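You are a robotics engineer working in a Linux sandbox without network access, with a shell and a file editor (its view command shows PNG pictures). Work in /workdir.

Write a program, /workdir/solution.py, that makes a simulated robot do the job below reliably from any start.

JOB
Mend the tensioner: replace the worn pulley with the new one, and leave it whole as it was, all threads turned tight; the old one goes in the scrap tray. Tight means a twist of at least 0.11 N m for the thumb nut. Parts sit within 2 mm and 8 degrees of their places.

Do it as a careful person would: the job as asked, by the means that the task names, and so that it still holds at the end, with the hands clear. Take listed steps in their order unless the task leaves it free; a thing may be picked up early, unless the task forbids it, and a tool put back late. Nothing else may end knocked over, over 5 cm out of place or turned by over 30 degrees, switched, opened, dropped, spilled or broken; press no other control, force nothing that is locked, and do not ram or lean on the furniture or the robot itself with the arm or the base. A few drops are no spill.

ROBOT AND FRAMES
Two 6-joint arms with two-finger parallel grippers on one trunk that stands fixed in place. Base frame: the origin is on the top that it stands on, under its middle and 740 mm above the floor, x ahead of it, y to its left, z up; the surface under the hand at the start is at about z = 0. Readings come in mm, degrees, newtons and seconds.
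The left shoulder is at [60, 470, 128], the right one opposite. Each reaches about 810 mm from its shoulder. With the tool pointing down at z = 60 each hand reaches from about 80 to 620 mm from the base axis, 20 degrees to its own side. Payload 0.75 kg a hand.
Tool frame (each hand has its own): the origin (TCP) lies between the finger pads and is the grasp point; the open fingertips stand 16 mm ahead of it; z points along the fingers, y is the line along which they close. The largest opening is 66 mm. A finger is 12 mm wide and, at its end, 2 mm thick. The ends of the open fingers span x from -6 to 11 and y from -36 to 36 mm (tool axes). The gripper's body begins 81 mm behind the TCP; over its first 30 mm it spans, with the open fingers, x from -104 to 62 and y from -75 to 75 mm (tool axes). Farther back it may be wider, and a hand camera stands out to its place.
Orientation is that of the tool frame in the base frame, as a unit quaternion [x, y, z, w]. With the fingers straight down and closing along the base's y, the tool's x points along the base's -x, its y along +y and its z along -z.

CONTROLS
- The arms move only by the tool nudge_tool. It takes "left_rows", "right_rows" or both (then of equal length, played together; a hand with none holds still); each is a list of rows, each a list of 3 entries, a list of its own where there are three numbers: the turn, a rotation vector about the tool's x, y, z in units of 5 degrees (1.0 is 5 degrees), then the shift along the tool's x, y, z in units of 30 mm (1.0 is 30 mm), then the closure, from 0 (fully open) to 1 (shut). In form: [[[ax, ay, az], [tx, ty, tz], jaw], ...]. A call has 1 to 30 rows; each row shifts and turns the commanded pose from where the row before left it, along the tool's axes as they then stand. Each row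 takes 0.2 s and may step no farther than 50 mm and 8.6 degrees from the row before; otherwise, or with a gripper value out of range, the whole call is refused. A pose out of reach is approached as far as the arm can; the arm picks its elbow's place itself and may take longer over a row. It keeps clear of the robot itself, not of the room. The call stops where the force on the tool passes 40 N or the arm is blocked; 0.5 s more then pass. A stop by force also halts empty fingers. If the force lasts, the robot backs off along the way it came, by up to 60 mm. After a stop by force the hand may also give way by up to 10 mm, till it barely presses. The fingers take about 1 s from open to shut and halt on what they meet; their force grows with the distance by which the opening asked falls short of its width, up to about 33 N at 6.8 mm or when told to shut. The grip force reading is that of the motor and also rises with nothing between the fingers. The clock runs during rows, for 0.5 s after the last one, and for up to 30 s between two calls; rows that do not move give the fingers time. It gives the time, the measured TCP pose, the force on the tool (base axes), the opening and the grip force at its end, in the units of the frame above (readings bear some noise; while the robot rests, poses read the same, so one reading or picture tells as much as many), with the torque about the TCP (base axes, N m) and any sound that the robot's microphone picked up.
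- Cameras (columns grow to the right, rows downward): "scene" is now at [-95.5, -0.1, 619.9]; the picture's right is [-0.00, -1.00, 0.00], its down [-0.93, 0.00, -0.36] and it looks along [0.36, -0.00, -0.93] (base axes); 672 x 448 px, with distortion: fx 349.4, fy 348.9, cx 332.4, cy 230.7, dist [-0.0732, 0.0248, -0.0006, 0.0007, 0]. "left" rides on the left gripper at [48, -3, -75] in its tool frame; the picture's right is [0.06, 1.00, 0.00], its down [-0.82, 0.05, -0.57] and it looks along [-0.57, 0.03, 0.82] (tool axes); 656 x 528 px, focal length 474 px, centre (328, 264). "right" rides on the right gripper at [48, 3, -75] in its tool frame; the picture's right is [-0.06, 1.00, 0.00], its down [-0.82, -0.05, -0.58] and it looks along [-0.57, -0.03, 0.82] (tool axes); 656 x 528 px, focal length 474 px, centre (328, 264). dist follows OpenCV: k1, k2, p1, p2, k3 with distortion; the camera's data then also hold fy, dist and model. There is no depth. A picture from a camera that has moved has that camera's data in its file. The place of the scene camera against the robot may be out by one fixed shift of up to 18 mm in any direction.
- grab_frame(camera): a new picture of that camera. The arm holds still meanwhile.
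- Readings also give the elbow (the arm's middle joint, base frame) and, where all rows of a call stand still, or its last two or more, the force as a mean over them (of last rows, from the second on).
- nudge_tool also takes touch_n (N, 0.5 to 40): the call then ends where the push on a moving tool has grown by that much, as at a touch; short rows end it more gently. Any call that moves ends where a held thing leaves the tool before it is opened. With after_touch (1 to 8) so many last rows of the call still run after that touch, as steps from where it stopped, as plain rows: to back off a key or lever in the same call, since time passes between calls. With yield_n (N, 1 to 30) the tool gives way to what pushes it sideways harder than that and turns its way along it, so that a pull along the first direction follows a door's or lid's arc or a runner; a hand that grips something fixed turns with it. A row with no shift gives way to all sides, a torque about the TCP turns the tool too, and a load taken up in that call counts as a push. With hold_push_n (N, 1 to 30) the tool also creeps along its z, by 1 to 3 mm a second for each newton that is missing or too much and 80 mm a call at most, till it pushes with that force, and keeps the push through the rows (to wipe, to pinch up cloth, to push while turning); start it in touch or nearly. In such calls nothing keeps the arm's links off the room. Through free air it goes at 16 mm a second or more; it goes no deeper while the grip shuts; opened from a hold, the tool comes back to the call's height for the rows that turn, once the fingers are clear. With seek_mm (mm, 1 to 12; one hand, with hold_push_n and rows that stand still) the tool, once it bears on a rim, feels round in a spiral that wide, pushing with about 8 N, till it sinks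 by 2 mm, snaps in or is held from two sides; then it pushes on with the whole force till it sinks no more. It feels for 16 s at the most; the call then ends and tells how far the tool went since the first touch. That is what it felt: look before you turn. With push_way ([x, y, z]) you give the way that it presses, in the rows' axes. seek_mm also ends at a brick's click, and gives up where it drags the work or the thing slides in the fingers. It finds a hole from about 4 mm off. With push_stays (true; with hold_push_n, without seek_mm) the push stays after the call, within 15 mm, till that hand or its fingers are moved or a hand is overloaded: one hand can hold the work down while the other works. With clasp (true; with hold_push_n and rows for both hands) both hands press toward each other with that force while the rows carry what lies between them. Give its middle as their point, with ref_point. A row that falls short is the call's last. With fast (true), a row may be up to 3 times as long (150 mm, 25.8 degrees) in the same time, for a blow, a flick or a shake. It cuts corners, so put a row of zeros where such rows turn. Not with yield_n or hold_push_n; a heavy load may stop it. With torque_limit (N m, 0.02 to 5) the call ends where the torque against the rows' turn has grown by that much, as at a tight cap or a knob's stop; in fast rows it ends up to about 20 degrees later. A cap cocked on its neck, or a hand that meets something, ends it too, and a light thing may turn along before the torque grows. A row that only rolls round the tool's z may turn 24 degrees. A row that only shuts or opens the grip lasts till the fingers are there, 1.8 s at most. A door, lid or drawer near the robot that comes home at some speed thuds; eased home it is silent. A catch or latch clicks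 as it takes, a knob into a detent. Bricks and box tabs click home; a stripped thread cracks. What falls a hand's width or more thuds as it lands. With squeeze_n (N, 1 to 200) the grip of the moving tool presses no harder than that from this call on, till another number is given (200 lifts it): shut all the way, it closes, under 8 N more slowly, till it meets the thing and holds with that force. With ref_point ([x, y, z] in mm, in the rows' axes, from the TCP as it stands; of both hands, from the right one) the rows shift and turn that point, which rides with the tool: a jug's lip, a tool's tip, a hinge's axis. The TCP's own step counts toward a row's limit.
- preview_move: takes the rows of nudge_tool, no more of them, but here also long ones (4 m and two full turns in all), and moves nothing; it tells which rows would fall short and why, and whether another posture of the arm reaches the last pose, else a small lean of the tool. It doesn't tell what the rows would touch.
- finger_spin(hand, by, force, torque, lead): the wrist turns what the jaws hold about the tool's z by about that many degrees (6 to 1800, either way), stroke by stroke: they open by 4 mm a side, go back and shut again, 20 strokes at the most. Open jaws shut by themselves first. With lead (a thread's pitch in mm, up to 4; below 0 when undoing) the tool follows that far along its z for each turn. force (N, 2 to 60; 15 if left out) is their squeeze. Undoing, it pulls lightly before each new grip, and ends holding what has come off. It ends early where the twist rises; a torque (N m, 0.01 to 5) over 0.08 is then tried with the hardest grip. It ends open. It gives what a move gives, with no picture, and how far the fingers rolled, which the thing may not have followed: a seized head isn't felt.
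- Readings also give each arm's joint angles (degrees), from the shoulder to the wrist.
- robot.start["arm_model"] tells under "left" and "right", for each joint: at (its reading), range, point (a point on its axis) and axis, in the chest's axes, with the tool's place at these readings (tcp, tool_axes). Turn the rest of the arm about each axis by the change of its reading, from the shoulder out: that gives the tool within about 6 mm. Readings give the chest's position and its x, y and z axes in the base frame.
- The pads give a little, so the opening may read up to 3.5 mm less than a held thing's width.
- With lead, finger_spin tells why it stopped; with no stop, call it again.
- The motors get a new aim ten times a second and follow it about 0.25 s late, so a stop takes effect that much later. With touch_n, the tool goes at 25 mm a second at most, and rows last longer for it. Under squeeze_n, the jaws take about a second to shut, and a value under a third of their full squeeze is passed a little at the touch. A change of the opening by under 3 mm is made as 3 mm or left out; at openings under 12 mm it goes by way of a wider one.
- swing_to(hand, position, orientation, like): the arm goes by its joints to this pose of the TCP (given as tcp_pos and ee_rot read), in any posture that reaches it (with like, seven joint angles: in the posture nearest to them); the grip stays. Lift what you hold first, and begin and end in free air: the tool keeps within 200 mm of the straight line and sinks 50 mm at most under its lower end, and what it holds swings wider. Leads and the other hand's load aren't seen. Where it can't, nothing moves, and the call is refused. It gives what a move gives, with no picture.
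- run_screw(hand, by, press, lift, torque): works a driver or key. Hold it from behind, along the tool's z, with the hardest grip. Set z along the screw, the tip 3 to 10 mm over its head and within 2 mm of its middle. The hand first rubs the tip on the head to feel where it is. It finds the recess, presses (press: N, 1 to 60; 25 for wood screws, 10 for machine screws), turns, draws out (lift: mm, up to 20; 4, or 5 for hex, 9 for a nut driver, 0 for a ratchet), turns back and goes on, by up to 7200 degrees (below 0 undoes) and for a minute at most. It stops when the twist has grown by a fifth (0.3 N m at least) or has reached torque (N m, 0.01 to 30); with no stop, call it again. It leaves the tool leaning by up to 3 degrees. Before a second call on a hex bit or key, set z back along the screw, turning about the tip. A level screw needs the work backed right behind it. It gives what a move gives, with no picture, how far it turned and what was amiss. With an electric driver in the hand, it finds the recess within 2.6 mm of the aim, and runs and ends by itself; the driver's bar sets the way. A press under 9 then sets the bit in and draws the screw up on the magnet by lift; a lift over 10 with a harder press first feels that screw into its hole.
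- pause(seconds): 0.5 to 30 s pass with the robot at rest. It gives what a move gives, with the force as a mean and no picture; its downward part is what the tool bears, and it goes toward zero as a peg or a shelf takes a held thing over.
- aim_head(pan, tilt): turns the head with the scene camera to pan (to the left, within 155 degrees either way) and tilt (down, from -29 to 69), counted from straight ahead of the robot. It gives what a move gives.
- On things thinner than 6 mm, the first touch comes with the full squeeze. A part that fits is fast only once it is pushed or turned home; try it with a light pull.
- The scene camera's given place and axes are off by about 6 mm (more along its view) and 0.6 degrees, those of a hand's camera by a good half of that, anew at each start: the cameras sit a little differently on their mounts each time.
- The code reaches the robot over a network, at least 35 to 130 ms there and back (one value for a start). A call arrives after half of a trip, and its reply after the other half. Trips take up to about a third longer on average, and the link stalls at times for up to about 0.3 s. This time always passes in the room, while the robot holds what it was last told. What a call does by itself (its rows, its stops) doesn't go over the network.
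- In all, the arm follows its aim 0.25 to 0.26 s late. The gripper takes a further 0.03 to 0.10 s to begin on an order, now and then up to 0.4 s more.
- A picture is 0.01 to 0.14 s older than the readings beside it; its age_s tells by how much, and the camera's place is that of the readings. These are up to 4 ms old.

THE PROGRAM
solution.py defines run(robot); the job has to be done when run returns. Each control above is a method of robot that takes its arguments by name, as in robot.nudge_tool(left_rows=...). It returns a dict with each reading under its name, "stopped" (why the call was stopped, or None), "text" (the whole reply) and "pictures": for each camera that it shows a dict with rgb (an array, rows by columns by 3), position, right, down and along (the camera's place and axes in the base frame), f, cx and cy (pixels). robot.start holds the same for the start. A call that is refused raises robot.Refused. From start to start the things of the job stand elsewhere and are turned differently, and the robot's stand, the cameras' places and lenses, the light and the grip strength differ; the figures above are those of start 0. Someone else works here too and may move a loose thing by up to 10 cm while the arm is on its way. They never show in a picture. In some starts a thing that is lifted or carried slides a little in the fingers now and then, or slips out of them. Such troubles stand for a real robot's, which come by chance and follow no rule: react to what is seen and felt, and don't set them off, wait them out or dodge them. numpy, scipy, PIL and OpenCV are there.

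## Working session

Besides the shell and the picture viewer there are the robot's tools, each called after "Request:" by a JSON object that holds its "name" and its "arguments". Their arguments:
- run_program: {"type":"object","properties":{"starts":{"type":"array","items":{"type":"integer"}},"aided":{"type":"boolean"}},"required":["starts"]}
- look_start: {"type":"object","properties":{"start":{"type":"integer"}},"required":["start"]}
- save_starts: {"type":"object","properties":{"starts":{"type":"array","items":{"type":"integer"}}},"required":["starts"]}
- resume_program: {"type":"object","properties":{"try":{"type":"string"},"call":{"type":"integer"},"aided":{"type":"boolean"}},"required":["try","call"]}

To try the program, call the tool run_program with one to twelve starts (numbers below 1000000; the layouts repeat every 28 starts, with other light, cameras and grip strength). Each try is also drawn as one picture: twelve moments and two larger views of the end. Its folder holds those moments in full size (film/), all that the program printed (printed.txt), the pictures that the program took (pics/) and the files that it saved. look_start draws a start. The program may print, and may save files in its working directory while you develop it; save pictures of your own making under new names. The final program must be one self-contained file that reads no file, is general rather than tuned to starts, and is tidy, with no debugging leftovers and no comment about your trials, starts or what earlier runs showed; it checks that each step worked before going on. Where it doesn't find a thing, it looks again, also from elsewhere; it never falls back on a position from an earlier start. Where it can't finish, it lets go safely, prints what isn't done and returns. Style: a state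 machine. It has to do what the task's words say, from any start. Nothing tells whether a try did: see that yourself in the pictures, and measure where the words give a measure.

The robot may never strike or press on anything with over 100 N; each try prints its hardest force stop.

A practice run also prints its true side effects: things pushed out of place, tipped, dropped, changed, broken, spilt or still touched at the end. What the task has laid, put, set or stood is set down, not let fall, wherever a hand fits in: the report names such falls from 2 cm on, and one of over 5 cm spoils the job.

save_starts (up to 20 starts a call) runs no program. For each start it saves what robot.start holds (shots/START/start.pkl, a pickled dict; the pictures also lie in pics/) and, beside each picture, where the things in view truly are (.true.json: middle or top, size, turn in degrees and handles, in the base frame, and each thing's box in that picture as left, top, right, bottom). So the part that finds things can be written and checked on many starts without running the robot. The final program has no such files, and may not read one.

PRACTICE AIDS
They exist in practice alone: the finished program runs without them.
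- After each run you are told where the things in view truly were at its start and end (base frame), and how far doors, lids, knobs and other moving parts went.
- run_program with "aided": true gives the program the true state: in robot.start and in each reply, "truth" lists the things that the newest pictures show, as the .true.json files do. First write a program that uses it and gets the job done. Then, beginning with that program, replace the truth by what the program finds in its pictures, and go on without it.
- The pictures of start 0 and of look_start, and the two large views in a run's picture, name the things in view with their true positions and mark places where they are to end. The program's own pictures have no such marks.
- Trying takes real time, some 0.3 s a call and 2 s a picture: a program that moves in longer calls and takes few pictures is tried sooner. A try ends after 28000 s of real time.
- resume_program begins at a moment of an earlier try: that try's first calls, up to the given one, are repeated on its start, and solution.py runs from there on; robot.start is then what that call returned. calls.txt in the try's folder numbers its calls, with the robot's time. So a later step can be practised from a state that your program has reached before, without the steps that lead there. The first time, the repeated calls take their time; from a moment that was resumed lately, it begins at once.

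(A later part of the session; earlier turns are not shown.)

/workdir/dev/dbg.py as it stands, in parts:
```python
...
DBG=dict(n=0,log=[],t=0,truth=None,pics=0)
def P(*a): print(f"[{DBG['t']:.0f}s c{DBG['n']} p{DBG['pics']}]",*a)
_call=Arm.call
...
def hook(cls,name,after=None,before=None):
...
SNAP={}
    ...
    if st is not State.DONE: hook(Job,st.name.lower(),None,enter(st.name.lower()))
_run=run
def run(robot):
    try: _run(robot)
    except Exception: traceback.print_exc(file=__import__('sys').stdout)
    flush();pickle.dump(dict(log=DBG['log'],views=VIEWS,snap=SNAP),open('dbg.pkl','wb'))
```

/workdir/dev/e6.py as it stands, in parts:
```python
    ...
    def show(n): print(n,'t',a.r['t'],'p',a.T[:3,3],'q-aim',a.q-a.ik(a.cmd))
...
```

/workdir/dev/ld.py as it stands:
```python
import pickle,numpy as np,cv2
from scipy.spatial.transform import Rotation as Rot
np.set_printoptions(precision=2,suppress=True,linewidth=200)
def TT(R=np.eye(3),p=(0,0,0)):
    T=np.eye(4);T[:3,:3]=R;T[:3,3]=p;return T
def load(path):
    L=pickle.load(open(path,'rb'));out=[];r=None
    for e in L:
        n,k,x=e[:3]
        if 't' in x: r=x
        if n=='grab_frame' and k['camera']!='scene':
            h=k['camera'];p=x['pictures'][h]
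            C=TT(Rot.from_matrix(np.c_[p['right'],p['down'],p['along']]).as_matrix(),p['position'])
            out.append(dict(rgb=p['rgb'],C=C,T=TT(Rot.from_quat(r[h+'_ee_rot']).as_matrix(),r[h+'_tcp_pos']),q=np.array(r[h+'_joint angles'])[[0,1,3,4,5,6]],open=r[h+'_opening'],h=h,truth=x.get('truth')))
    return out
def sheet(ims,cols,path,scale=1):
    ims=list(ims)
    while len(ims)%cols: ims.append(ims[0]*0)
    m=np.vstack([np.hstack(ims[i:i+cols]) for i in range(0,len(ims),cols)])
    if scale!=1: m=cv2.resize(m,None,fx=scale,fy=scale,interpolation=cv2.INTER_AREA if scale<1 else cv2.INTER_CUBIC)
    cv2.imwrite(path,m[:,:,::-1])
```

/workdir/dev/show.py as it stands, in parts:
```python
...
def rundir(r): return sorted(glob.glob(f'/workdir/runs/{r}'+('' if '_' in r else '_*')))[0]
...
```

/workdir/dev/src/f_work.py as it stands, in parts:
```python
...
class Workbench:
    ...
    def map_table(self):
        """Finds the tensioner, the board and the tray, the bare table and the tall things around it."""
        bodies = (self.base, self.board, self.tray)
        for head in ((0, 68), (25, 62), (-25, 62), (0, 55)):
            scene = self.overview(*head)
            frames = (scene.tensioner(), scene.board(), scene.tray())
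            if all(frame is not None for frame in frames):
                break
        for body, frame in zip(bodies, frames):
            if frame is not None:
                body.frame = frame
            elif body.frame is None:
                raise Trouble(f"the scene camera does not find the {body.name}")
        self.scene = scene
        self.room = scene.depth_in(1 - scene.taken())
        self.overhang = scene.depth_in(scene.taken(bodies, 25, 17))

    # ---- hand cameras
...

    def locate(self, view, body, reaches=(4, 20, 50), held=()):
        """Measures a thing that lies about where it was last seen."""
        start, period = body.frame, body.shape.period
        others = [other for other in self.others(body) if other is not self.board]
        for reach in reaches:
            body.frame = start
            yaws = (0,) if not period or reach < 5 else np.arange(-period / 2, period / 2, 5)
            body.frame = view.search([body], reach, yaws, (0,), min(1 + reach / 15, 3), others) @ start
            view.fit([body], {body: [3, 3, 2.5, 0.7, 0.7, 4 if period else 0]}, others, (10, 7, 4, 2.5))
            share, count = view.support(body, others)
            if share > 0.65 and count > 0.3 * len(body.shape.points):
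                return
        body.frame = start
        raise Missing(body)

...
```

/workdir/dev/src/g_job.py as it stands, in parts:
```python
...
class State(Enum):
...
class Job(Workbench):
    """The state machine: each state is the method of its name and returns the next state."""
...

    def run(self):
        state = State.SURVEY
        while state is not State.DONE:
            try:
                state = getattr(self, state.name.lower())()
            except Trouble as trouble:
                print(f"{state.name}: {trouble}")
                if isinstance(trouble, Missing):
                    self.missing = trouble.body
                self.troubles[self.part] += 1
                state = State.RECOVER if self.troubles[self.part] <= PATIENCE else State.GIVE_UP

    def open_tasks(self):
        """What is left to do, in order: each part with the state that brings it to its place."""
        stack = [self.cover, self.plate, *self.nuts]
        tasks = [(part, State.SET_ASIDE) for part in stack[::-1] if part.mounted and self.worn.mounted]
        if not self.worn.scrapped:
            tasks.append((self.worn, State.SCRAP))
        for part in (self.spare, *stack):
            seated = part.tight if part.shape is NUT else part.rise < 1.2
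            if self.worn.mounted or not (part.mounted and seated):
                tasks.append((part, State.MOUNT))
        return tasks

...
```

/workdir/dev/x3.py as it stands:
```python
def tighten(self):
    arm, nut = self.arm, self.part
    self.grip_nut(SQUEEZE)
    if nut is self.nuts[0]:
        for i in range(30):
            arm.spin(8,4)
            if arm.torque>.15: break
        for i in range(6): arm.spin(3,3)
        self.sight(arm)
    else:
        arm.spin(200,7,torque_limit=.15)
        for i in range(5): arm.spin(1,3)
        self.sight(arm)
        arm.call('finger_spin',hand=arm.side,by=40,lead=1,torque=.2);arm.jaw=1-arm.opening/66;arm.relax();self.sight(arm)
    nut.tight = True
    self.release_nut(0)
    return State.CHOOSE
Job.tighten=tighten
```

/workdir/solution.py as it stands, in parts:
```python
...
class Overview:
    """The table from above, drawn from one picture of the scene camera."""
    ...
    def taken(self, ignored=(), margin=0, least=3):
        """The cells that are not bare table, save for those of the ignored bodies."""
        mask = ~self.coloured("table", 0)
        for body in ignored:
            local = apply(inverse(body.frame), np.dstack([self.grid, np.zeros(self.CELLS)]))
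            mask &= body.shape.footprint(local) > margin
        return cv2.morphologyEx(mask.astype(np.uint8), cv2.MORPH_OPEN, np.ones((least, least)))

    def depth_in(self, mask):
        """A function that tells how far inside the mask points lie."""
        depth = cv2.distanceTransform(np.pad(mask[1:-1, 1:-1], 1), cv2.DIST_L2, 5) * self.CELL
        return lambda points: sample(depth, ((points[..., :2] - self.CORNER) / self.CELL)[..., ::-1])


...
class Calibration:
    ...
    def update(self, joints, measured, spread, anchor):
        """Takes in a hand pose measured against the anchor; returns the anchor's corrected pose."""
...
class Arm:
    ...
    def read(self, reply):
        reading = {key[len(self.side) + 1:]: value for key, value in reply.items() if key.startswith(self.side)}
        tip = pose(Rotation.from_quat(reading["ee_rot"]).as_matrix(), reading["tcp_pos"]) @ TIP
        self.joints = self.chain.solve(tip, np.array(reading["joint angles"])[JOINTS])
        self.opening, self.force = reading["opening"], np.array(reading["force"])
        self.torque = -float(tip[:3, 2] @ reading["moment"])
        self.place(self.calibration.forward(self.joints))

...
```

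View /workdir/start0/pics/000_scene.png

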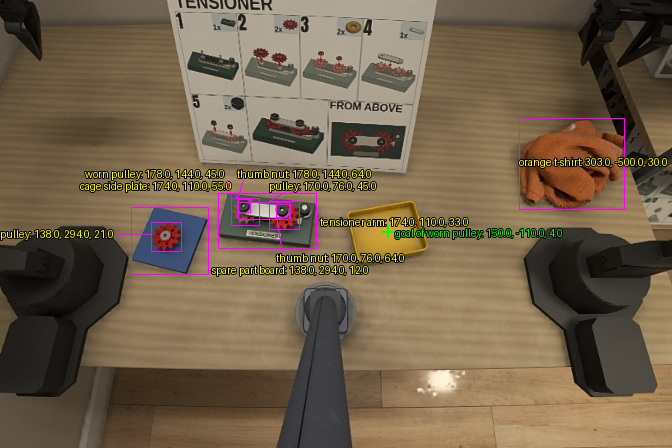

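```bash
cd /workdir/dev; python3 - <<'E'
import re
p='src/g_job.py';s=open(p).read()
s=s.replace("""        tasks = [(part, State.SET_ASIDE) for part in stack[::-1] if part.mounted and self.worn.mounted]
""","""        tasks = [(part, State.SET_ASIDE) for part in stack[::-1]
                 if self.worn.mounted and (part.mounted or part is self.arm.held)]
""")
open(p,'w').write(s)
p='dbg.py';s=open(p).read()
s=s.replace("""_run=run
def run(robot):
    try: _run(robot)
""","""_run=run
def resumed(robot):
    import base64,zlib
    R=pickle.loads(zlib.decompress(base64.b64decode(RESUME)));S=pickle.loads(R['snap']);now=robot.start
    class Fake:
        start=R['start'];Refused=robot.Refused
        def __getattr__(s,k): return getattr(robot,k)
    j=Job(Fake());bodies=[j.base,j.board,j.tray,*j.parts];at=lambda i:None if i is None else bodies[i]
    for b,d in zip(bodies,S['b']): vars(b).update(d)
    for a,d in zip(j.arms,S['a']):
        a.calibration.state,a.calibration.covariance=d.pop('cal');a.slack.state,a.slack.covariance=d.pop('sl');d.pop('ch');d['held']=at(d['held']);vars(a).update(d)
    j.arm,j.part,j.missing=j.arms[S['arm']],at(S['part']),at(S['missing'])
    j.chart(Overview(R['scene']));DBG['n']=R['n'];DBG['start']=R['start']
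    j.run(State[R['state'].upper()])
hook(Workbench,'chart',None,lambda s,sc:DBG.update(scene=sc.picture))
def run(robot):
    DBG['start']=dict(robot.start,pictures={k:{a:b for a,b in v.items() if a!='rgb'} for k,v in robot.start.get('pictures',{}).items()})
    try: resumed(robot) if 'RESUME' in globals() else _run(robot)
""")
s=s.replace("snap=SNAP),","snap=SNAP,start=DBG['start'],scene=DBG.get('scene')),")
s+="""    print('\\n'.join(DBG.get('brief',[])[-12:]));P('END')
"""
s=s.replace("""def P(*a): print(f"[{DBG['t']:.0f}s c{DBG['n']} p{DBG['pics']}]",*a)""","""LOGF=open('log.txt','w');_print=print
def P(*a): _print(f"[{DBG['t']:.0f}s c{DBG['n']} p{DBG['pics']}]",*a,file=LOGF,flush=True)
def print(*a,**k): P('!!',*a);_print(f"[{DBG['t']:.0f}s c{DBG['n']}]",*a)""")
s=s.replace("""    print('\\n'.join(DBG.get('brief',[])[-12:]));P('END')
""","    print('END')\n")
open(p,'w').write(s)
p='src/f_work.py';s=open(p).read()
s=s.replace("""        self.scene = scene
        self.room = scene.depth_in(1 - scene.taken())
        self.overhang = scene.depth_in(scene.taken(bodies, 25, 17))
""","""        self.chart(scene)

    def chart(self, scene):
        self.scene = scene
        self.room = scene.depth_in(1 - scene.taken())
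        self.overhang = scene.depth_in(scene.taken((self.base, self.board, self.tray), 25, 17))
""").replace("reaches=(4, 20, 50), held=()):","reaches=(4, 20, 50)):")
open(p,'w').write(s)
p='src/g_job.py';s=open(p).read()
s=s.replace("""    def run(self):
        state = State.SURVEY
""","""    def run(self, state=State.SURVEY):
""")
open(p,'w').write(s)
E
cat > mkresume.py <<'E'
#!/usr/bin/env python3
# mkresume.py RUN [call] : lists the snapshots, or writes resume.py for that call
import sys,pickle,base64,zlib
import show
D=pickle.load(open(show.rundir(sys.argv[1])+'/dbg.pkl','rb'))
if len(sys.argv)<3: print(' '.join(f'{n}:{s[0]}' for n,s in D['snap'].items()))
else:
    n=int(sys.argv[2]);s=D['snap'][n]
    R=dict(n=n,state=sys.argv[3] if len(sys.argv)>3 else s[0],snap=s[1],start=D['start'],scene=D['scene'])
    open('/workdir/dev/resume.py','w').write('\nRESUME=%r\n'%base64.b64encode(zlib.compress(pickle.dumps(R))))
E
chmod +x mkresume.py
cat > build.sh <<'E'
#!/bin/sh
# usage: build.sh [experiment.py ...]   (dev build)  |  build.sh final
cd /workdir/dev
if [ "$1" = final ]; then cat src/*.py > ../solution.py; else cat src/*.py "$@" dbg.py > ../solution.py; fi
python3 -m py_compile ../solution.py
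E
./build.sh x3.py; tail -5 ../runs/015_start0/printed.txt; tail -2 ../runs/015_start0/calls.txt
```

```text
[151s c96 p20]   jaws (37.5,) 38.1 [-0.6  5.3 -1.4]
[153s c98 p21]   FAIL locate the first thumb nut is not where it was first :0.57/7
SET_ASIDE: the first thumb nut is not where it was
[153s c98 p21] STATE recover first thumb nut left
[153s c98 p21] STATE give_up first thumb nut left
97 152.6 s nudge_tool
98 152.7 s grab_frame
```

Request:
{"name": "run_program", "arguments": {"starts": [0,7,25], "aided": true}}

```text
start 0: the program ran to its end; ended at 255 s after 158 calls; force stops 0; side effects: none; picture: runs/016_start0/film.png
truly, at the start (base frame, mm): tensioner arm middle [174.0, 110.0, 33.0], turned -97.0 degrees; pulley middle [138.0, 294.0, 21.0], turned -103.0 degrees; pulley middle [170.0, 76.0, 45.0], turned -97.0 degrees; cage side plate middle [174.0, 110.0, 55.0], turned -97.0 degrees; thumb nut middle [178.0, 144.0, 64.0], turned -97.0 degrees; thumb nut middle [170.0, 76.0, 64.0], turned -97.0 degrees; worn pulley middle [178.0, 144.0, 45.0], turned -97.0 degrees; scrap tray top [150.0, -110.0, 4.0], turned -79.0 degrees; orange t-shirt middle [303.0, -500.0, 30.0], its own corners (two of the hem, then the upper outer ends) [[226.0, -479.0, 2.0], [292.0, -529.0, 5.0], [291.0, -586.0, 1.0], [248.0, -411.0, 1.0]], the middle of its top edge [402.0, -525.0, 9.0], 18% lying open; spare part board middle [138.0, 294.0, 12.0], turned -103.0 degrees
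truly, at the end (base frame, mm): tensioner arm middle [174.0, 110.0, 33.0], turned -97.0 degrees; pulley middle [138.0, 294.0, 21.0], turned -103.0 degrees; pulley middle [170.0, 77.0, 45.0], turned -97.0 degrees; cage side plate middle [174.0, 110.0, 55.0], turned -97.0 degrees; thumb nut middle [178.0, 144.0, 70.0], turned -104.0 degrees; thumb nut middle [84.0, 139.0, 7.0], turned 180.0 degrees; worn pulley middle [178.0, 144.0, 45.0], turned -97.0 degrees; scrap tray top [150.0, -110.0, 4.0], turned -79.0 degrees; spare part board middle [138.0, 294.0, 12.0], turned -103.0 degrees; orange t-shirt middle [303.0, -500.0, 30.0], its own corners (two of the hem, then the upper outer ends) [[226.0, -479.0, 2.0], [292.0, -529.0, 5.0], [291.0, -586.0, 1.0], [248.0, -411.0, 1.0]], the middle of its top edge [402.0, -525.0, 9.0], 18% lying open; tensioner leaflet middle [390.0, 45.0, 133.0], turned -93.0 degrees; scrap tray middle [150.0, -110.0, 13.0], turned -79.0 degrees
[255s c158] TAKE_OFF: the first thumb nut does not come off
[255s c158] END

start 7: the program ran to its end; ended at 265 s after 165 calls; force stops 0; side effects: none; picture: runs/016_start7/film.png
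truly, at the start (base frame, mm): tensioner arm middle [101.0, 101.0, 33.0], turned -89.0 degrees; pulley middle [152.0, 317.0, 21.0], turned -113.0 degrees; pulley middle [102.0, 67.0, 45.0], turned -89.0 degrees; cage side plate middle [101.0, 101.0, 55.0], turned -89.0 degrees; thumb nut middle [100.0, 135.0, 64.0], turned -89.0 degrees; thumb nut middle [102.0, 67.0, 64.0], turned -89.0 degrees; worn pulley middle [100.0, 135.0, 45.0], turned -89.0 degrees; scrap tray top [137.0, -104.0, 4.0], turned -87.0 degrees; orange t-shirt middle [303.0, -450.0, 30.0], its own corners (two of the hem, then the upper outer ends) [[226.0, -429.0, 2.0], [292.0, -479.0, 5.0], [291.0, -536.0, 1.0], [248.0, -361.0, 1.0]], the middle of its top edge [402.0, -475.0, 9.0], 18% lying open; spare part board middle [152.0, 317.0, 12.0], turned -113.0 degrees
truly, at the end (base frame, mm): tensioner arm middle [101.0, 102.0, 33.0], turned -89.0 degrees; pulley middle [152.0, 317.0, 21.0], turned -113.0 degrees; pulley middle [102.0, 68.0, 45.0], turned -89.0 degrees; cage side plate middle [101.0, 102.0, 55.0], turned -89.0 degrees; thumb nut middle [100.0, 136.0, 70.0], turned -107.0 degrees; worn pulley middle [100.0, 136.0, 45.0], turned -89.0 degrees; scrap tray top [137.0, -104.0, 4.0], turned -87.0 degrees; orange t-shirt middle [303.0, -450.0, 30.0], its own corners (two of the hem, then the upper outer ends) [[226.0, -429.0, 2.0], [292.0, -479.0, 5.0], [291.0, -536.0, 1.0], [248.0, -361.0, 1.0]], the middle of its top edge [402.0, -475.0, 9.0], 18% lying open; spare part board middle [152.0, 317.0, 12.0], turned -113.0 degrees; scrap tray middle [137.0, -104.0, 13.0], turned -87.0 degrees; tensioner leaflet middle [380.0, 60.0, 133.0], turned -78.0 degrees
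[265s c165] TAKE_OFF: the first thumb nut does not come off
[265s c165] END

start 25: the program ran to its end; ended at 477 s after 332 calls; force stops 0; side effects: none; picture: runs/016_start25/film.png
truly, at the start (base frame, mm): tensioner arm middle [147.0, -79.0, 33.0], turned -50.0 degrees; pulley middle [63.0, 133.0, 21.0], turned -65.0 degrees; pulley middle [169.0, -106.0, 45.0], turned -50.0 degrees; cage side plate middle [147.0, -79.0, 55.0], turned -50.0 degrees; thumb nut middle [125.0, -53.0, 64.0], turned -50.0 degrees; thumb nut middle [169.0, -106.0, 64.0], turned -50.0 degrees; worn pulley middle [125.0, -53.0, 45.0], turned -50.0 degrees; scrap tray top [157.0, -283.0, 4.0], turned -71.0 degrees; orange t-shirt middle [304.0, -600.0, 30.0], its own corners (two of the hem, then the upper outer ends) [[226.0, -579.0, 2.0], [292.0, -629.0, 5.0], [291.0, -686.0, 1.0], [248.0, -511.0, 1.0]], the middle of its top edge [402.0, -625.0, 9.0], 18% lying open; scrap tray middle [157.0, -283.0, 13.0], turned -71.0 degrees
truly, at the end (base frame, mm): tensioner arm middle [147.0, -79.0, 33.0], turned -50.0 degrees; pulley middle [125.0, -53.0, 45.0], turned -51.0 degrees; pulley middle [169.0, -106.0, 45.0], turned -50.0 degrees; bearing cover middle [125.0, -52.0, 65.0], turned -41.0 degrees; bearing cover middle [169.0, -106.0, 51.0], turned -50.0 degrees; cage side plate middle [29.0, -190.0, 2.0], turned -82.0 degrees; thumb nut middle [190.0, 22.0, 7.0], turned -125.0 degrees; thumb nut middle [95.0, -160.0, 7.0], turned -93.0 degrees; worn pulley middle [159.0, -284.0, 8.0], turned -84.0 degrees; scrap tray top [157.0, -283.0, 4.0], turned -71.0 degrees; spare part board middle [63.0, 133.0, 12.0], turned -65.0 degrees; scrap tray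 middle [157.0, -283.0, 13.0], turned -71.0 degrees; tensioner leaflet middle [381.0, -8.0, 133.0], turned -95.0 degrees
[477s c332] MOUNT: the bearing cover is not where it was
[477s c332] END
```

```bash
cd /workdir/runs; tail -22 016_start0/log.txt | cut -c1-260; echo; tail -12 016_start7/log.txt | cut -c1-260
```

```text
[228s c137 p28]   spin (-310.0,) {} None rolled -309.4 tq -0.08 open 20.3 [ 0.1 -0.4  4.6]
[229s c138 p28]   jaws (34,) 34.3 [ 0.9 -1.8 -0.4]
[233s c140 p29]   sight [-0.4  -0.12 -0.03  0.07  0.04  0.  ] tensio:1.00/80 good p:1.00/18 worn p:0.87/89 side p:0.94/67 first :0.85/80
[233s c140 p29]   gauge first thumb nut True rise 5.51 yaw 0.0 [ 0.85 80.  ]
[236s c142 p29]   jaws (0, 18.0) 21.0 [-0.9  0.3  0.9]
[240s c143 p29]   spin (-310.0,) {} None rolled -309.7 tq -0.06 open 21.0 [-1.3  0.9  4. ]
[241s c144 p29]   jaws (34,) 33.9 [ 0.7 -0.6 -1. ]
[243s c146 p30]   sight [-0.08  0.05 -0.15  0.01 -0.1  -0.05] tensio:0.94/199 good p:0.93/40 worn p:0.91/128 side p:1.00/62 first :0.93/80
[243s c146 p30]   gauge first thumb nut True rise 6.09 yaw 0.0 [ 0.93 80.  ]
[243s c146 p30] STATE take_off first thumb nut left
[246s c149 p31]   sight [ 0.1   0.16 -0.1   0.02 -0.03 -0.06] tensio:0.96/228 good p:1.00/42 worn p:0.94/144 side p:0.98/66 first :0.93/80
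[246s c149 p31]   gauge first thumb nut True rise 6.07 yaw 0.0 [ 0.93 80.  ]
[248s c151 p32]   sight [-0.08 -0.33 -0.19 -0.04 -0.   -0.02] tensio:0.93/207 good p:0.93/40 worn p:0.91/134 side p:1.00/65 first :0.96/80
[248s c151 p32]   gauge first thumb nut True rise 6.11 yaw 0.0 [ 0.96 80.  ]
[248s c151 p32]   trim [ 0.11 -0.98 -1.84 -0.4  -0.1  -0.31]
[251s c154 p32]   jaws (0, 18.0) 20.3 [-1.2  2.  -0.2]
[253s c156 p33]   sight [ 0.14  0.2  -0.14 -0.08 -0.01 -0.03] first :0.93/60 tensio:1.00/163 good p:0.89/28 worn p:0.89/124 side p:0.97/36 held [-0.07  0.54  6.74  0.42 -0.14  0.01] grip [1.91 0.02 5.59] 0.3 F [  1.8  -4.7 -14.2]
[255s c158 p33]   jaws (37.5,) 37.4 [ 1.  -1.5  0. ]
[255s c158 p33] !! TAKE_OFF: the first thumb nut does not come off
[255s c158 p33] STATE recover first thumb nut left
[255s c158 p33] STATE give_up first thumb nut left
[255s c158 p33] !! END

[254s c155 p31]   gauge first thumb nut True rise 5.82 yaw -0.0 [ 0.89 80.  ]
[256s c157 p32]   sight [ 0.23 -0.06  0.15 -0.03  0.06 -0.03] tensio:0.85/239 good p:0.98/116 worn p:0.90/148 side p:1.00/113 first :0.89/81
[256s c157 p32]   gauge first thumb nut True rise 6.01 yaw -0.0 [ 0.91 80.  ]
[256s c157 p32]   trim [ 0.37 -1.01 -1.36 -0.28 -0.12 -0.27]
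[257s c158 p32]   trim [-0.72 -0.04  1.5  -0.4   0.22 -0.2 ]
[261s c161 p32]   jaws (0, 18.0) 21.1 [ 0.7 -3.1  0.5]
[263s c163 p33]   sight [ 0.14 -0.    0.03 -0.1   0.02 -0.03] first :0.89/66 tensio:0.80/161 good p:0.98/108 worn p:0.88/110 side p:1.00/108 held [ 0.03  0.35  6.27  1.44 -0.1   0.26] grip [0.12 0.11 8.7 ] 0.3 F [  0.   -0.6 -14.5]
[265s c165 p33]   jaws (37.5,) 37.2 [-0.1  1.9 -2.3]
[265s c165 p33] !! TAKE_OFF: the first thumb nut does not come off
[265s c165 p33] STATE recover first thumb nut left
[265s c165 p33] STATE give_up first thumb nut left
[265s c165 p33] !! END
```

```bash
cd /workdir/runs; grep -n "STATE take_off side" 016_start25/log.txt; awk '/STATE take_off side/{f=1} f' 016_start25/log.txt | cut -c1-250 | sed 's/  */ /g'
```

```text
131:[289s c182 p36] STATE take_off side plate right
[289s c182 p36] STATE take_off side plate right
[294s c185 p37] sight [ 0.06 0.14 0.29 0.1 -0.02 0.03] tensio:0.97/211 good p:1.00/50 worn p:0.94/132 side p:0.99/107
[294s c185 p37] gauge side plate True rise 0.06 yaw 0.0 [ 0.98 107. ]
[296s c187 p38] sight [ 0.11 -0.14 -0. 0.01 -0.08 -0.03] tensio:0.99/208 good p:0.96/57 worn p:0.86/112 side p:0.98/118
[296s c187 p38] gauge side plate True rise 0.05 yaw -0.0 [ 0.98 118. ]
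[296s c187 p38] trim [-1.2 0.48 -5.57 -0.16 0.35 -0.27]
[297s c188 p38] trim [ 0.26 -0.89 -0.83 -0.19 -0.22 -0.21]
[301s c191 p38] jaws (0, 18.0) 23.2 [ 0.7 3.5 -0.2]
[302s c193 p39] sight [ 0.04 -0.05 -0.24 0. -0.09 -0.08] side p:0.97/120 tensio:0.99/156 good p:1.00/47 worn p:1.00/20 held [ 0.19 -0.1 8.83 0.35 -0.29 0.47] grip [ 4.3 -0.02 1.28] 0.2 F [-0.2 -0.4 -6. ]
[304s c194 p39] STATE set_aside side plate right
[313s c201 p40] touch True 3.1->0.3 [-1.1 2.9 14.1]
[315s c203 p40] jaws (40,) 40.2 [-1.5 6.2 -1.7]
[317s c205 p41] locate side plate [ 36.56 -189.02 -0.72] [ 1.09 -0.58 0.33 -0.13 -0.04 0.59] side p:1.00/129
[317s c205 p41] STATE take_off bearing cover right
[321s c208 p42] sight [-0.06 -0.24 0.05 0.04 0.05 -0.01] tensio:0.96/141 good p:0.98/58 worn p:0.95/208 bearin:0.90/63
[321s c208 p42] gauge bearing cover True rise 0.17 yaw -0.0 [ 0.9 63. ]
[322s c210 p43] sight [-0.22 0.01 0.08 0.19 0.03 0.1 ] tensio:1.00/128 good p:0.89/47 worn p:0.86/188 bearin:0.91/58
[322s c210 p43] gauge bearing cover True rise 0.31 yaw 0.0 [ 0.9 59. ]
[322s c210 p43] trim [-0.59 -3.86 -4.21 -0. 0.09 -0.26]
[324s c211 p43] trim [0.12 1.26 1.83 0.67 0.03 0.2 ]
[325s c212 p43] trim [-0.88 -0.66 -1.9 0.61 0.29 -0.03]
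[326s c213 p43] trim [-0.6 -1.25 -0.57 0.28 0.13 0.04]
[329s c216 p43] jaws (0, 18.0) 19.0 [-1. -0.6 -0.4]
[331s c218 p44] sight [-0.21 -0.1 0. -0.03 -0.01 -0.1 ] bearin:0.87/46 tensio:0.98/122 good p:0.80/61 worn p:0.85/142 other :0.00/4 held [ 0.35 -0.52 2.54 -0.18 0.18 0.05] grip [ 5.06 -0.02 1.61] 0.5 F [-0.2 -0.5 -5.9]
[333s c219 p44] STATE set_aside bearing cover right
[341s c225 p45] touch True 3.3->1.5 [-0.9 -0.1 10. ]
[344s c227 p45] jaws (36,) 36.0 [-2.4 5.4 -0.5]
[345s c229 p46] locate bearing cover [ -23.48 -186.48 -1.69] [-0.37 0.38 -1.21 -0.2 -0.09 0. ] bearin:1.00/63
[345s c229 p46] STATE take_off worn pulley right
[350s c232 p47] sight [ 0.19 0.04 0.16 -0.02 -0.02 0.06] tensio:0.95/173 good p:0.98/93 worn p:0.96/262 other :0.69/29
[350s c232 p47] gauge worn pulley True rise -0.14 yaw -0.2 [ 0.95 262. ]
[352s c234 p48] sight [-0.16 -0.11 -0.23 0.04 0.12 0.07] tensio:0.96/107 good p:0.90/68 worn p:0.84/261 other :0.17/12
[352s c234 p48] gauge worn pulley True rise -0.19 yaw -0.1 [ 0.84 261. ]
[352s c234 p48] trim [ 0.15 -4.02 -4.06 -0.38 0.17 -0.06]
[356s c237 p48] jaws (0, 18.0) 53.6 [-1. -5.1 -0.2]
[358s c239 p49] sight [ 0.1 -0.18 -0.09 0.04 0.03 0.13] worn p:0.74/282 tensio:0.95/102 good p:0.87/76 other :0.32/19 held [ 0.12 0.58 3.3 0.47 -0.58 0.02] grip [ 2.76 -0.03 0.63] 0.8 F [-0.8 -4.6 -6. ]
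[360s c240 p49] STATE scrap worn pulley right
[365s c243 p50] locate scrap tray [ 163.61 -282.05 -0.14] [-0.69 0.85 -0.14 0.12 -0.02 0.37] worn p:0.13/267 scrap :1.00/67
[367s c245 p51] locate scrap tray [ 163.71 -281.9 -0.46] [ 0.1 0.15 -0.32 0.07 0.03 -0.03] worn p:0.11/263 scrap :1.00/91
[372s c249 p51] touch True 7.0->4.7 [-3.4 -3.9 7.1]
[374s c251 p51] jaws (63,) 63.6 [-3.1 -2.9 -3.3]
[377s c253 p52] locate worn pulley [ 165.98 -282.58 2.84] [ 0.27 -0.09 -1.27 0.07 -0.1 0.57] worn p:0.90/289
[377s c253 p52] locate scrap tray [ 163.81 -282.03 -0.41] [ 0.1 -0.13 0.05 0.04 0.06 -0. ] worn p:0.90/289 scrap :1.00/102
[386s c257 p54] sight [ 0.46 9.25 5.48 -4.12 2.63 2.59] tensio:0.94/357 good p:1.00/222 other :0.62/58
[390s c260 p55] sight [ 0.01 -0.33 0.27 -0.12 -0.13 0.02] tensio:0.95/362 good p:1.00/220 other :0.60/57
[395s c263 p56] sight [ 0.14 -0.3 0.24 0.01 0.14 -0.01] tensio:0.97/290 good p:0.98/153 other :0.52/42
[398s c265 p57] sight [-0.3 0.03 -0.03 -0.05 -0.03 -0.02] tensio:0.94/411 good p:0.96/219 other :0.57/58
[398s c265 p57] STATE pick_up new pulley left
[402s c268 p58] locate new pulley [ 70.71 133.15 17.51] [ 2.16 -3.1 0.51 -0.25 -0.09 -0.21] new pu:0.77/286
[404s c271 p59] locate new pulley [ 70.7 133.18 17.18] [-0.01 0.03 -0.32 -0.18 -0.08 -0.02] new pu:0.75/288
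[406s c273 p60] locate new pulley [ 71.07 132.8 17.14] [ 0.37 -0.38 -0.05 0.02 0.21 -0.03] new pu:0.76/285
[406s c273 p60] trim [ 0.01 -0.85 -1.36 0.11 0.14 0.13]
[409s c276 p60] jaws (0, 18.0) 53.6 [0.7 1.4 0.5]
[411s c278 p61] STATE mount new pulley left
[416s c281 p62] sight [-0.12 -0.21 -0.01 -0.07 -0.03 -0.09] new pu:0.09/259 tensio:0.90/167 good p:0.97/144 other :0.53/58 held [ 3.1 0.55 38.14 -0.06 -0.24 0.18] grip [3.2 0.09 1.62] 0.2 F [-0.4 -4. 4.8]
[417s c283 p63] sight [-0.03 -0.23 0.1 -0.02 0.05 -0.06] new pu:0.10/259 tensio:0.95/182 good p:0.99/162 other :0.49/57 held [ 0.76 0.48 26.77 0.4 0.1 -0.01] grip [3.21 0.09 1.61] 0.1 F [ 0.3 -4. 3.3]
[417s c283 p63] trim [-0.76 -0.47 0.75 -0.4 -0.1 0.01]
[419s c284 p63] trim [-0.67 1.03 -1.2 -0.12 -0.13 -0.01]
[420s c285 p63] trim [ 0.89 -1.87 3.31 -0.75 -0.5 -0.05]
[421s c286 p63] trim [ 0.45 -0.54 0.33 -0.51 -0.41 -0.01]
[422s c287 p63] trim [-0.34 -0.69 0.42 -0.54 -0.08 -0.02]
[423s c288 p63] trim [-0.24 -0.69 0.42 -0.54 -0.08 -0.02]
[426s c291 p64] sight [-0.06 -0.01 0.24 -0.13 -0.01 -0. ] new pu:0.14/255 tensio:0.93/178 good p:0.97/158 other :0.50/56 held [ 0.18 -0.52 22.23 -3.39 -0.61 0.13] grip [2.98 0.1 1.54] 3.5 F [ 1.5 -15.5 0.8]
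[430s c294 p64] touch True 44.2->41.7 [-1.1 4.6 6.1]
[432s c296 p64] jaws (63,) 63.6 [ 1.6 -8.5 1.2]
[432s c297 p65] sight [-0.03 -0.11 0.1 0.06 -0.03 0. ] tensio:0.87/280 good p:0.99/177 new pu:0.75/261 other :0.63/57
[432s c297 p65] gauge new pulley True rise -0.36 yaw 59.7 [ 0.85 263. ]
[440s c298 p65] STATE pick_up bearing cover right
[446s c301 p66] locate bearing cover [ -24.06 -185.51 -3.76] [-0.58 0.96 -2.06 -0.12 -0.04 -0. ] bearin:0.97/63
[448s c304 p67] locate bearing cover [ -23.61 -186.43 -1.49] [ 0.45 -0.92 2.27 -0.08 -0.08 0. ] bearin:1.00/63
[450s c306 p68] locate bearing cover [ -23.2 -186.66 -1.45] [ 0.41 -0.22 0.04 -0.06 -0.1 0. ] bearin:0.97/63
[450s c306 p68] trim [-0.29 1.62 0.3 0.03 0.07 -0.4 ]
[453s c309 p68] jaws (0, 18.0) 19.2 [-1.6 2.5 2.3]
[455s c311 p69] STATE mount bearing cover right
[460s c314 p70] sight [-0.16 -0.34 0.07 0.2 0.16 -0.06] bearin:0.91/44 tensio:1.00/97 good p:0.98/53 new pu:0.99/174 held [-1.24 0.96 27.92 -0.97 0.13 -0.02] grip [ 4.06 -0.11 -0.01] 1.8 F [-0.1 3.2 3.2]
[461s c316 p71] sight [ 0.07 -0.13 -0.21 0.14 0.14 -0.05] bearin:0.89/44 tensio:1.00/91 good p:0.98/45 new pu:0.96/173 held [ 0.51 2.15 22.06 0.08 -0.25 0.1 ] grip [ 4.22 -0.04 -0.31] 1.7 F [1.2 7.1 1.5]
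[461s c316 p71] trim [-0.5 -2.15 -2.57 -0.08 0.25 -0.1 ]
[462s c317 p71] trim [-0.02 2.9 1.84 1. 0.1 -0.08]
[463s c318 p71] trim [ 0.33 -2.5 -4.03 0.18 -0.02 -0.14]
[464s c319 p71] trim [-1.08 0.66 -0.78 0.84 0.27 -0.06]
[465s c320 p71] trim [ 0.78 0.42 1.57 0.99 -0.22 -0.08]
[466s c321 p71] trim [ 0.22 0.56 1.44 1.15 -0.07 -0.07]
[467s c322 p71] trim [ 0.4 2.35 1.44 1.48 -0.08 -0.07]
[472s c326 p71] touch True 64.3->62.5 [-1.8 -7.5 7.9]
[472s c327 p72] sight [ 0.06 -0.24 -0.3 0.25 0.13 0.1 ] bearin:0.45/47 tensio:0.88/110 good p:0.91/58 new pu:0.94/161 held [ 0.07 1.29 13.32 0.24 -0.23 -0.2 ] grip [ 4.22 -0.04 -0.31] 1.7 F [-1.8 -7.5 7.9]
[475s c329 p72] touch True 57.4->57.3 [ 0. -2.4 9.3]
[477s c331 p72] jaws (36,) 36.3 [ 0.5 2.7 -0.4]
[477s c332 p73] sight [-0.04 -0.05 -0.13 0.04 0.07 0.02] tensio:0.84/122 good p:0.88/42 new pu:0.92/191 bearin:0.05/63
[477s c332 p73] gauge bearing cover False rise 8.42 yaw -0.0 [ 0.13 63. ]
[477s c332 p73] !! MOUNT: the bearing cover is not where it was
[477s c332 p73] STATE recover bearing cover right
[477s c332 p73] STATE give_up bearing cover right
[477s c332 p73] !! END
```

```bash
cd /workdir/dev; cat > jl.py <<'E'
import sys,pickle,numpy as np,show
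np.set_printoptions(precision=2,suppress=True,linewidth=200,floatmode='fixed',sign=' ')
D=pickle.load(open(show.rundir(sys.argv[1])+'/dbg.pkl','rb'));a,b=map(int,sys.argv[2:4]);last={}
for e in D['log']:
    if e['c'] in('nudge_tool','swing_to','pause'):
        s=e['side']
        if a<=e['n']<=b and s in last: print(e['n'],s[0],'daim',(e['aim']-last[s])[:5],'dq',(e['q']-e['q0'])[:5],'lead',(e['aim']-e['q'])[:5],'F',np.array(e['x'][s+'_force']).round().astype(int).tolist())
        last[s]=e['aim']
E
python3 jl.py 016_start25 183 215;echo; python3 jl.py 016_start25 279 296; echo; python3 jl.py 016_start25 300 330; grep -h "gauge.*nut" ../runs/016_start{0,7,25}/log.txt | awk '{printf "%s:%s ", substr($5,1,1), $10}'
```

```text
184 r daim [  2.60 -21.75  31.23   0.46  -8.53] dq [  2.44 -24.90  31.20   0.58  -8.60] lead [-0.21 -0.27  0.30  0.10 -0.57] F [1, 1, 3]
186 r daim [-0.45  1.73  1.89 -0.30 -3.69] dq [-0.32  1.73  1.66 -0.45 -3.29] lead [-0.34 -0.26  0.53  0.25 -0.97] F [0, 0, 4]
188 r daim [ 0.13  0.80 -0.40  0.38 -0.32] dq [-0.03  0.63  0.08  0.57 -0.58] lead [-0.18 -0.09  0.06  0.06 -0.71] F [-1, 0, 4]
189 r daim [-0.03 -1.45  0.46 -0.25  0.21] dq [-0.01  0.01  0.09 -0.28 -0.16] lead [-0.20 -1.55  0.43  0.09 -0.33] F [1, 6, 0]
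190 r daim [-0.01  0.01 -0.27 -0.02 -0.16] dq [-0.01  0.06 -0.09 -0.10  0.17] lead [-0.20 -1.60  0.25  0.16 -0.66] F [0, 2, 0]
191 r daim [ 0.00  0.00  0.00  0.00  0.00] dq [ 0.01  0.04  0.06  0.25 -0.14] lead [-0.21 -1.64  0.19 -0.09 -0.52] F [1, 4, 0]
192 r daim [ 0.00 -1.84 -0.90  0.16  1.35] dq [ 0.04 -1.06 -0.38  0.02  1.08] lead [-0.24 -2.42 -0.34  0.04 -0.26] F [0, 0, -6]
194 r daim [-0.23 -1.29 -1.54  0.32  2.87] dq [-0.00 -1.20 -1.61  0.11  2.90] lead [-0.47 -2.50 -0.26  0.25 -0.29] F [0, -1, -5]
196 r daim [ 19.81 -10.67  30.60  -0.13 -17.03] dq [ 19.13 -13.75  30.95   0.12 -17.16] lead [ 0.21  0.58 -0.61  0.00 -0.16] F [0, 1, 3]
198 r daim [ 0.09  3.64  0.59 -0.29 -3.74] dq [-0.21  3.76  0.32  0.07 -3.34] lead [ 0.51  0.47 -0.34 -0.35 -0.57] F [-2, 1, 3]
199 r daim [-0.72  0.56 -0.04  0.41  0.25] dq [-0.27  0.28  0.10  0.03 -0.05] lead [ 0.06  0.75 -0.48  0.04 -0.27] F [-2, 0, 3]
200 r daim [ 0.00  0.35  0.00  0.00  0.00] dq [ 0.03  0.21 -0.06 -0.10  0.10] lead [ 0.03  0.89 -0.41  0.13 -0.37] F [-2, -1, 9]
201 r daim [ 0.00  0.35  0.00  0.00  0.00] dq [ 0.00  0.03  0.01  0.00 -0.04] lead [ 0.03  1.21 -0.43  0.13 -0.32] F [-1, 3, 14]
202 r daim [-0.24 -2.17  0.05 -0.07  0.01] dq [-0.19 -0.04  0.03 -0.01  0.02] lead [-0.01 -0.92 -0.41  0.07 -0.34] F [-2, 4, -1]
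203 r daim [ 0.00  0.00  0.00  0.00  0.00] dq [-0.02  0.01 -0.01 -0.11  0.09] lead [ 0.01 -0.93 -0.40  0.18 -0.42] F [-2, 6, -2]
204 r daim [-0.21 -6.35 -2.73 -0.13  7.68] dq [-0.26 -6.07 -2.05  0.05  7.24] lead [ 0.05 -1.20 -1.08 -0.00  0.02] F [-1, -1, -6]
207 r daim [-15.35  21.92 -34.65  -0.28  14.77] dq [-14.92  21.08 -36.00  -0.45  15.29] lead [-0.38 -0.36  0.27  0.16 -0.50] F [0, 2, 3]
209 r daim [ 0.17  0.94  2.35  0.10 -4.20] dq [-0.06  1.22  1.76  0.19 -3.54] lead [-0.16 -0.64  0.86  0.07 -1.16] F [1, 0, 2]
211 r daim [-0.05 -0.43  0.88 -0.00 -0.37] dq [ 0.07 -0.05  1.33 -0.14 -0.74] lead [-0.27 -1.03  0.41  0.20 -0.80] F [0, 4, 2]
212 r daim [ 0.07 -0.05 -1.45 -0.14  0.83] dq [ 0.03 -0.01 -0.76 -0.27  0.67] lead [-0.24 -1.06 -0.28  0.33 -0.64] F [0, -7, -3]
213 r daim [ 0.03 -0.01  0.92  0.23 -0.46] dq [-0.05 -0.00  0.28  0.22 -0.58] lead [-0.15 -1.07  0.36  0.34 -0.52] F [1, 4, 1]
214 r daim [-0.05 -0.00  0.16  0.12  0.00] dq [ 0.00  0.00  0.00  0.00  0.00] lead [-0.21 -1.07  0.52  0.46 -0.52] F [1, 4, 1]
215 r daim [ 0.00  0.00 -0.58 -0.34  0.00] dq [-0.00 -0.05  0.08  0.10 -0.10] lead [-0.21 -1.02 -0.13  0.03 -0.42] F [0, -1, 1]

280 l daim [ -7.06  34.33 -60.57   0.00  29.65] dq [ -7.20  32.46 -60.98  -0.03  29.57] lead [ 0.19 -0.26 -0.02  0.01  0.08] F [0, -4, 5]
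282 l daim [ 0.29  0.40  1.45  0.36 -1.76] dq [ 0.12  0.59  1.14  0.30 -1.40] lead [ 0.36 -0.45  0.28  0.07 -0.28] F [0, -4, 3]
284 l daim [-0.26 -1.05 -1.10  0.28  0.37] dq [ 0.00  0.10 -0.56  0.09  0.23] lead [ 0.10 -1.60 -0.26  0.26 -0.13] F [0, 4, -1]
285 l daim [ 0.00  0.10  1.07  0.14  0.23] dq [ 0.01 -0.00  0.88  0.30 -0.21] lead [ 0.09 -1.50 -0.06  0.10  0.31] F [-1, -1, 1]
286 l daim [ 0.01 -1.38 -0.81 -0.41 -0.21] dq [-0.00  0.02 -0.61 -0.07  0.34] lead [ 0.11 -2.90 -0.27 -0.24 -0.25] F [0, 1, -4]
287 l daim [-0.00  1.40 -0.24 -0.10  0.34] dq [ 0.04 -0.02  0.05 -0.33 -0.04] lead [ 0.06 -1.48 -0.56 -0.02  0.13] F [-1, 6, -3]
288 l daim [ 0.04 -0.02 -0.14  0.31 -0.04] dq [ 0.01 -0.00  0.00  0.00 -0.00] lead [ 0.09 -1.50 -0.70  0.29  0.09] F [-1, 7, -4]
289 l daim [ 0.01 -0.00 -0.14  0.08 -0.00] dq [-0.05 -0.00 -0.39  0.17  0.23] lead [ 0.16 -1.50 -0.46  0.20 -0.14] F [0, 5, -2]
290 l daim [ 0.17 -1.36  2.54 -0.47 -2.42] dq [ 0.14 -0.02  1.43 -0.33 -1.72] lead [ 0.19 -2.83  0.65  0.06 -0.84] F [2, -16, 1]
292 l daim [-0.30  6.69 -4.14  0.34  3.76] dq [-0.11  3.54 -2.43  0.22  1.96] lead [ 0.01  0.32 -1.06  0.18  0.96] F [-1, 7, 1]
293 l daim [ 0.10 -0.02  0.92 -0.13 -0.87] dq [ 0.00  0.23  0.06 -0.01 -0.14] lead [ 0.10  0.06 -0.21  0.06  0.23] F [-1, 2, 3]
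294 l daim [ 0.00  0.35  0.00  0.00  0.00] dq [ 0.00  0.00  0.00  0.00  0.00] lead [ 0.10  0.41 -0.21  0.06  0.23] F [-1, 5, 6]
295 l daim [ 0.00 -1.92  0.06 -0.01 -0.14] dq [ 0.01 -0.03  0.05  0.00 -0.02] lead [ 0.09 -1.47 -0.19  0.05  0.11] F [1, -9, 5]
296 l daim [ 0.00  0.00  0.00  0.00  0.00] dq [ 0.00  0.00  0.00  0.00  0.00] lead [ 0.09 -1.47 -0.19  0.05  0.11] F [2, -8, 1]

300 r daim [ 98.82  16.26  11.90   0.08 -28.77] dq [ 98.18  14.23  12.80  -0.05 -27.95] lead [ 0.06  0.61 -0.23  0.17 -0.71] F [0, 0, 5]
303 r daim [ -0.48  11.88   0.41  -0.04 -10.69] dq [ -0.26  11.81   1.56   0.10 -11.06] lead [-0.16  0.68 -1.38  0.03 -0.35] F [2, -5, 2]
305 r daim [ 0.45  2.38 -0.16 -0.16 -3.12] dq [ 0.22  2.48 -0.16 -0.36 -3.25] lead [ 0.06  0.58 -1.38  0.22 -0.22] F [3, -5, 1]
307 r daim [-0.14 -0.77  0.90 -0.27 -0.73] dq [-0.07  0.09 -0.09  0.16 -0.34] lead [-0.00 -0.27 -0.38 -0.21 -0.61] F [-1, 3, 10]
308 r daim [-0.07  0.09 -0.09  0.33  0.39] dq [-0.04 -0.05  0.07  0.10 -0.11] lead [-0.03 -0.14 -0.55  0.03 -0.11] F [0, 0, 8]
309 r daim [ 0.00  0.00  0.00  0.00  0.00] dq [ 0.18  0.03 -0.01 -0.00 -0.02] lead [-0.21 -0.17 -0.53  0.03 -0.09] F [-2, 2, 2]
310 r daim [ 0.13 -2.82 -1.36  0.10  3.13] dq [ 0.04 -1.70 -0.75 -0.03  3.19] lead [-0.11 -1.28 -1.14  0.16 -0.15] F [1, -2, -6]
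313 r daim [-27.48  14.68 -32.79   0.41  18.77] dq [-27.09  13.69 -34.19   0.23  19.09] lead [-0.51 -0.29  0.26  0.34 -0.47] F [0, 3, 3]
315 r daim [-0.09 -1.61  1.62 -0.19 -2.65] dq [-0.14 -0.01  1.23 -0.11 -2.28] lead [-0.45 -1.89  0.66  0.26 -0.83] F [1, 7, 2]
317 r daim [ 0.31  0.99  0.39 -0.14  0.61] dq [-0.03  0.01  0.91 -0.01 -0.03] lead [-0.11 -0.91  0.13  0.14 -0.19] F [1, 4, 3]
318 r daim [-0.03  0.01 -1.56  0.21 -0.03] dq [ 0.04 -0.01 -1.18  0.26  0.41] lead [-0.18 -0.89 -0.24  0.09 -0.63] F [-1, -6, -1]
319 r daim [ 0.04  0.96  0.80 -0.30  0.41] dq [-0.05  0.12  0.48 -0.43  0.01] lead [-0.09 -0.04  0.08  0.21 -0.23] F [0, 1, 3]
320 r daim [-0.05  0.09 -0.24  0.34 -0.49] dq [ 0.01  0.30  0.02  0.51 -0.11] lead [-0.16 -0.25 -0.19  0.04 -0.61] F [-1, -5, 1]
321 r daim [ 0.01 -1.62  0.02 -0.20  0.36] dq [ 0.02  0.07 -0.14 -0.20  0.21] lead [-0.16 -1.95 -0.02  0.03 -0.45] F [1, 3, -2]
322 r daim [ 0.02 -0.29 -0.14  0.06  0.21] dq [ 0.01 -0.10  0.15 -0.04  0.27] lead [-0.15 -2.13 -0.31  0.14 -0.52] F [0, -3, -5]
323 r daim [ 0.01 -0.21  0.15 -0.04 -0.65] dq [-0.04  0.03 -0.05 -0.02 -0.56] lead [-0.10 -2.38 -0.11  0.11 -0.61] F [2, 4, -2]
324 r daim [-0.08  0.16  1.70  0.18 -2.23] dq [-0.02 -0.35  1.08  0.07 -1.95] lead [-0.16 -1.87  0.51  0.21 -0.89] F [1, 7, 4]
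325 r daim [ 0.02  2.22 -0.67 -0.12  0.63] dq [ 0.06  0.21 -0.17 -0.02  0.13] lead [-0.20  0.14  0.01  0.12 -0.38] F [0, -4, 6]
326 r daim [ 0.00  0.35  0.00  0.00  0.00] dq [-0.01  0.15  0.01 -0.02 -0.01] lead [-0.19  0.34  0.00  0.14 -0.37] F [-2, -8, 8]
328 r daim [-0.33  0.46  1.39  0.20 -2.21] dq [-0.05  0.18  0.80  0.13 -1.78] lead [-0.47  0.63  0.58  0.21 -0.81] F [-1, 0, 13]
329 r daim [ 0.32 -0.28 -0.75 -0.11  0.55] dq [-0.00  0.01  0.01  0.00 -0.02] lead [-0.14  0.34 -0.17  0.10 -0.24] F [0, -2, 9]
330 r daim [-0.00 -1.49  0.01  0.00 -0.02] dq [ 0.01 -0.01 -0.00 -0.00  0.01] lead [-0.16 -1.14 -0.16  0.10 -0.27] F [1, 0, 1]
s:0.03 s:-0.03 s:0.83 s:1.66 s:2.52 s:3.43 s:4.31 s:5.18 s:5.97 s:6.56 s:6.75 s:6.68 f:0.25 f:0.27 f:1.13 f:1.97 f:2.87 f:3.70 f:4.61 f:5.51 f:6.09 f:6.07 f:6.11 s:-0.25 s:-0.08 s:0.75 s:1.64 s:2.45 s:3.38 s:4.33 s:5.20 s:6.03 s:6.45 s:6.60 s:6.56 f:0.15 f:0.23 f:1.05 f:1.96 f:2.83 f:3.72 f:4.50 f:5.50 f:5.95 f:5.82 f:6.01 s:-0.05 s:0.02 s:0.92 s:1.82 s:2.66 s:3.54 s:4.41 s:5.16 s:6.01 s:6.08 s:6.11 s:6.05 f:0.12 f:0.12 f:1.05 f:1.89 f:2.81 f:3.67 f:4.50 f:5.25 f:6.09 f:5.87 f:5.82 f:5.79 
```

```bash
cd /workdir/dev; python3 show.py 016_start25 59,63,64,71,72,73 3 0.75
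```

```text
(no output)
```

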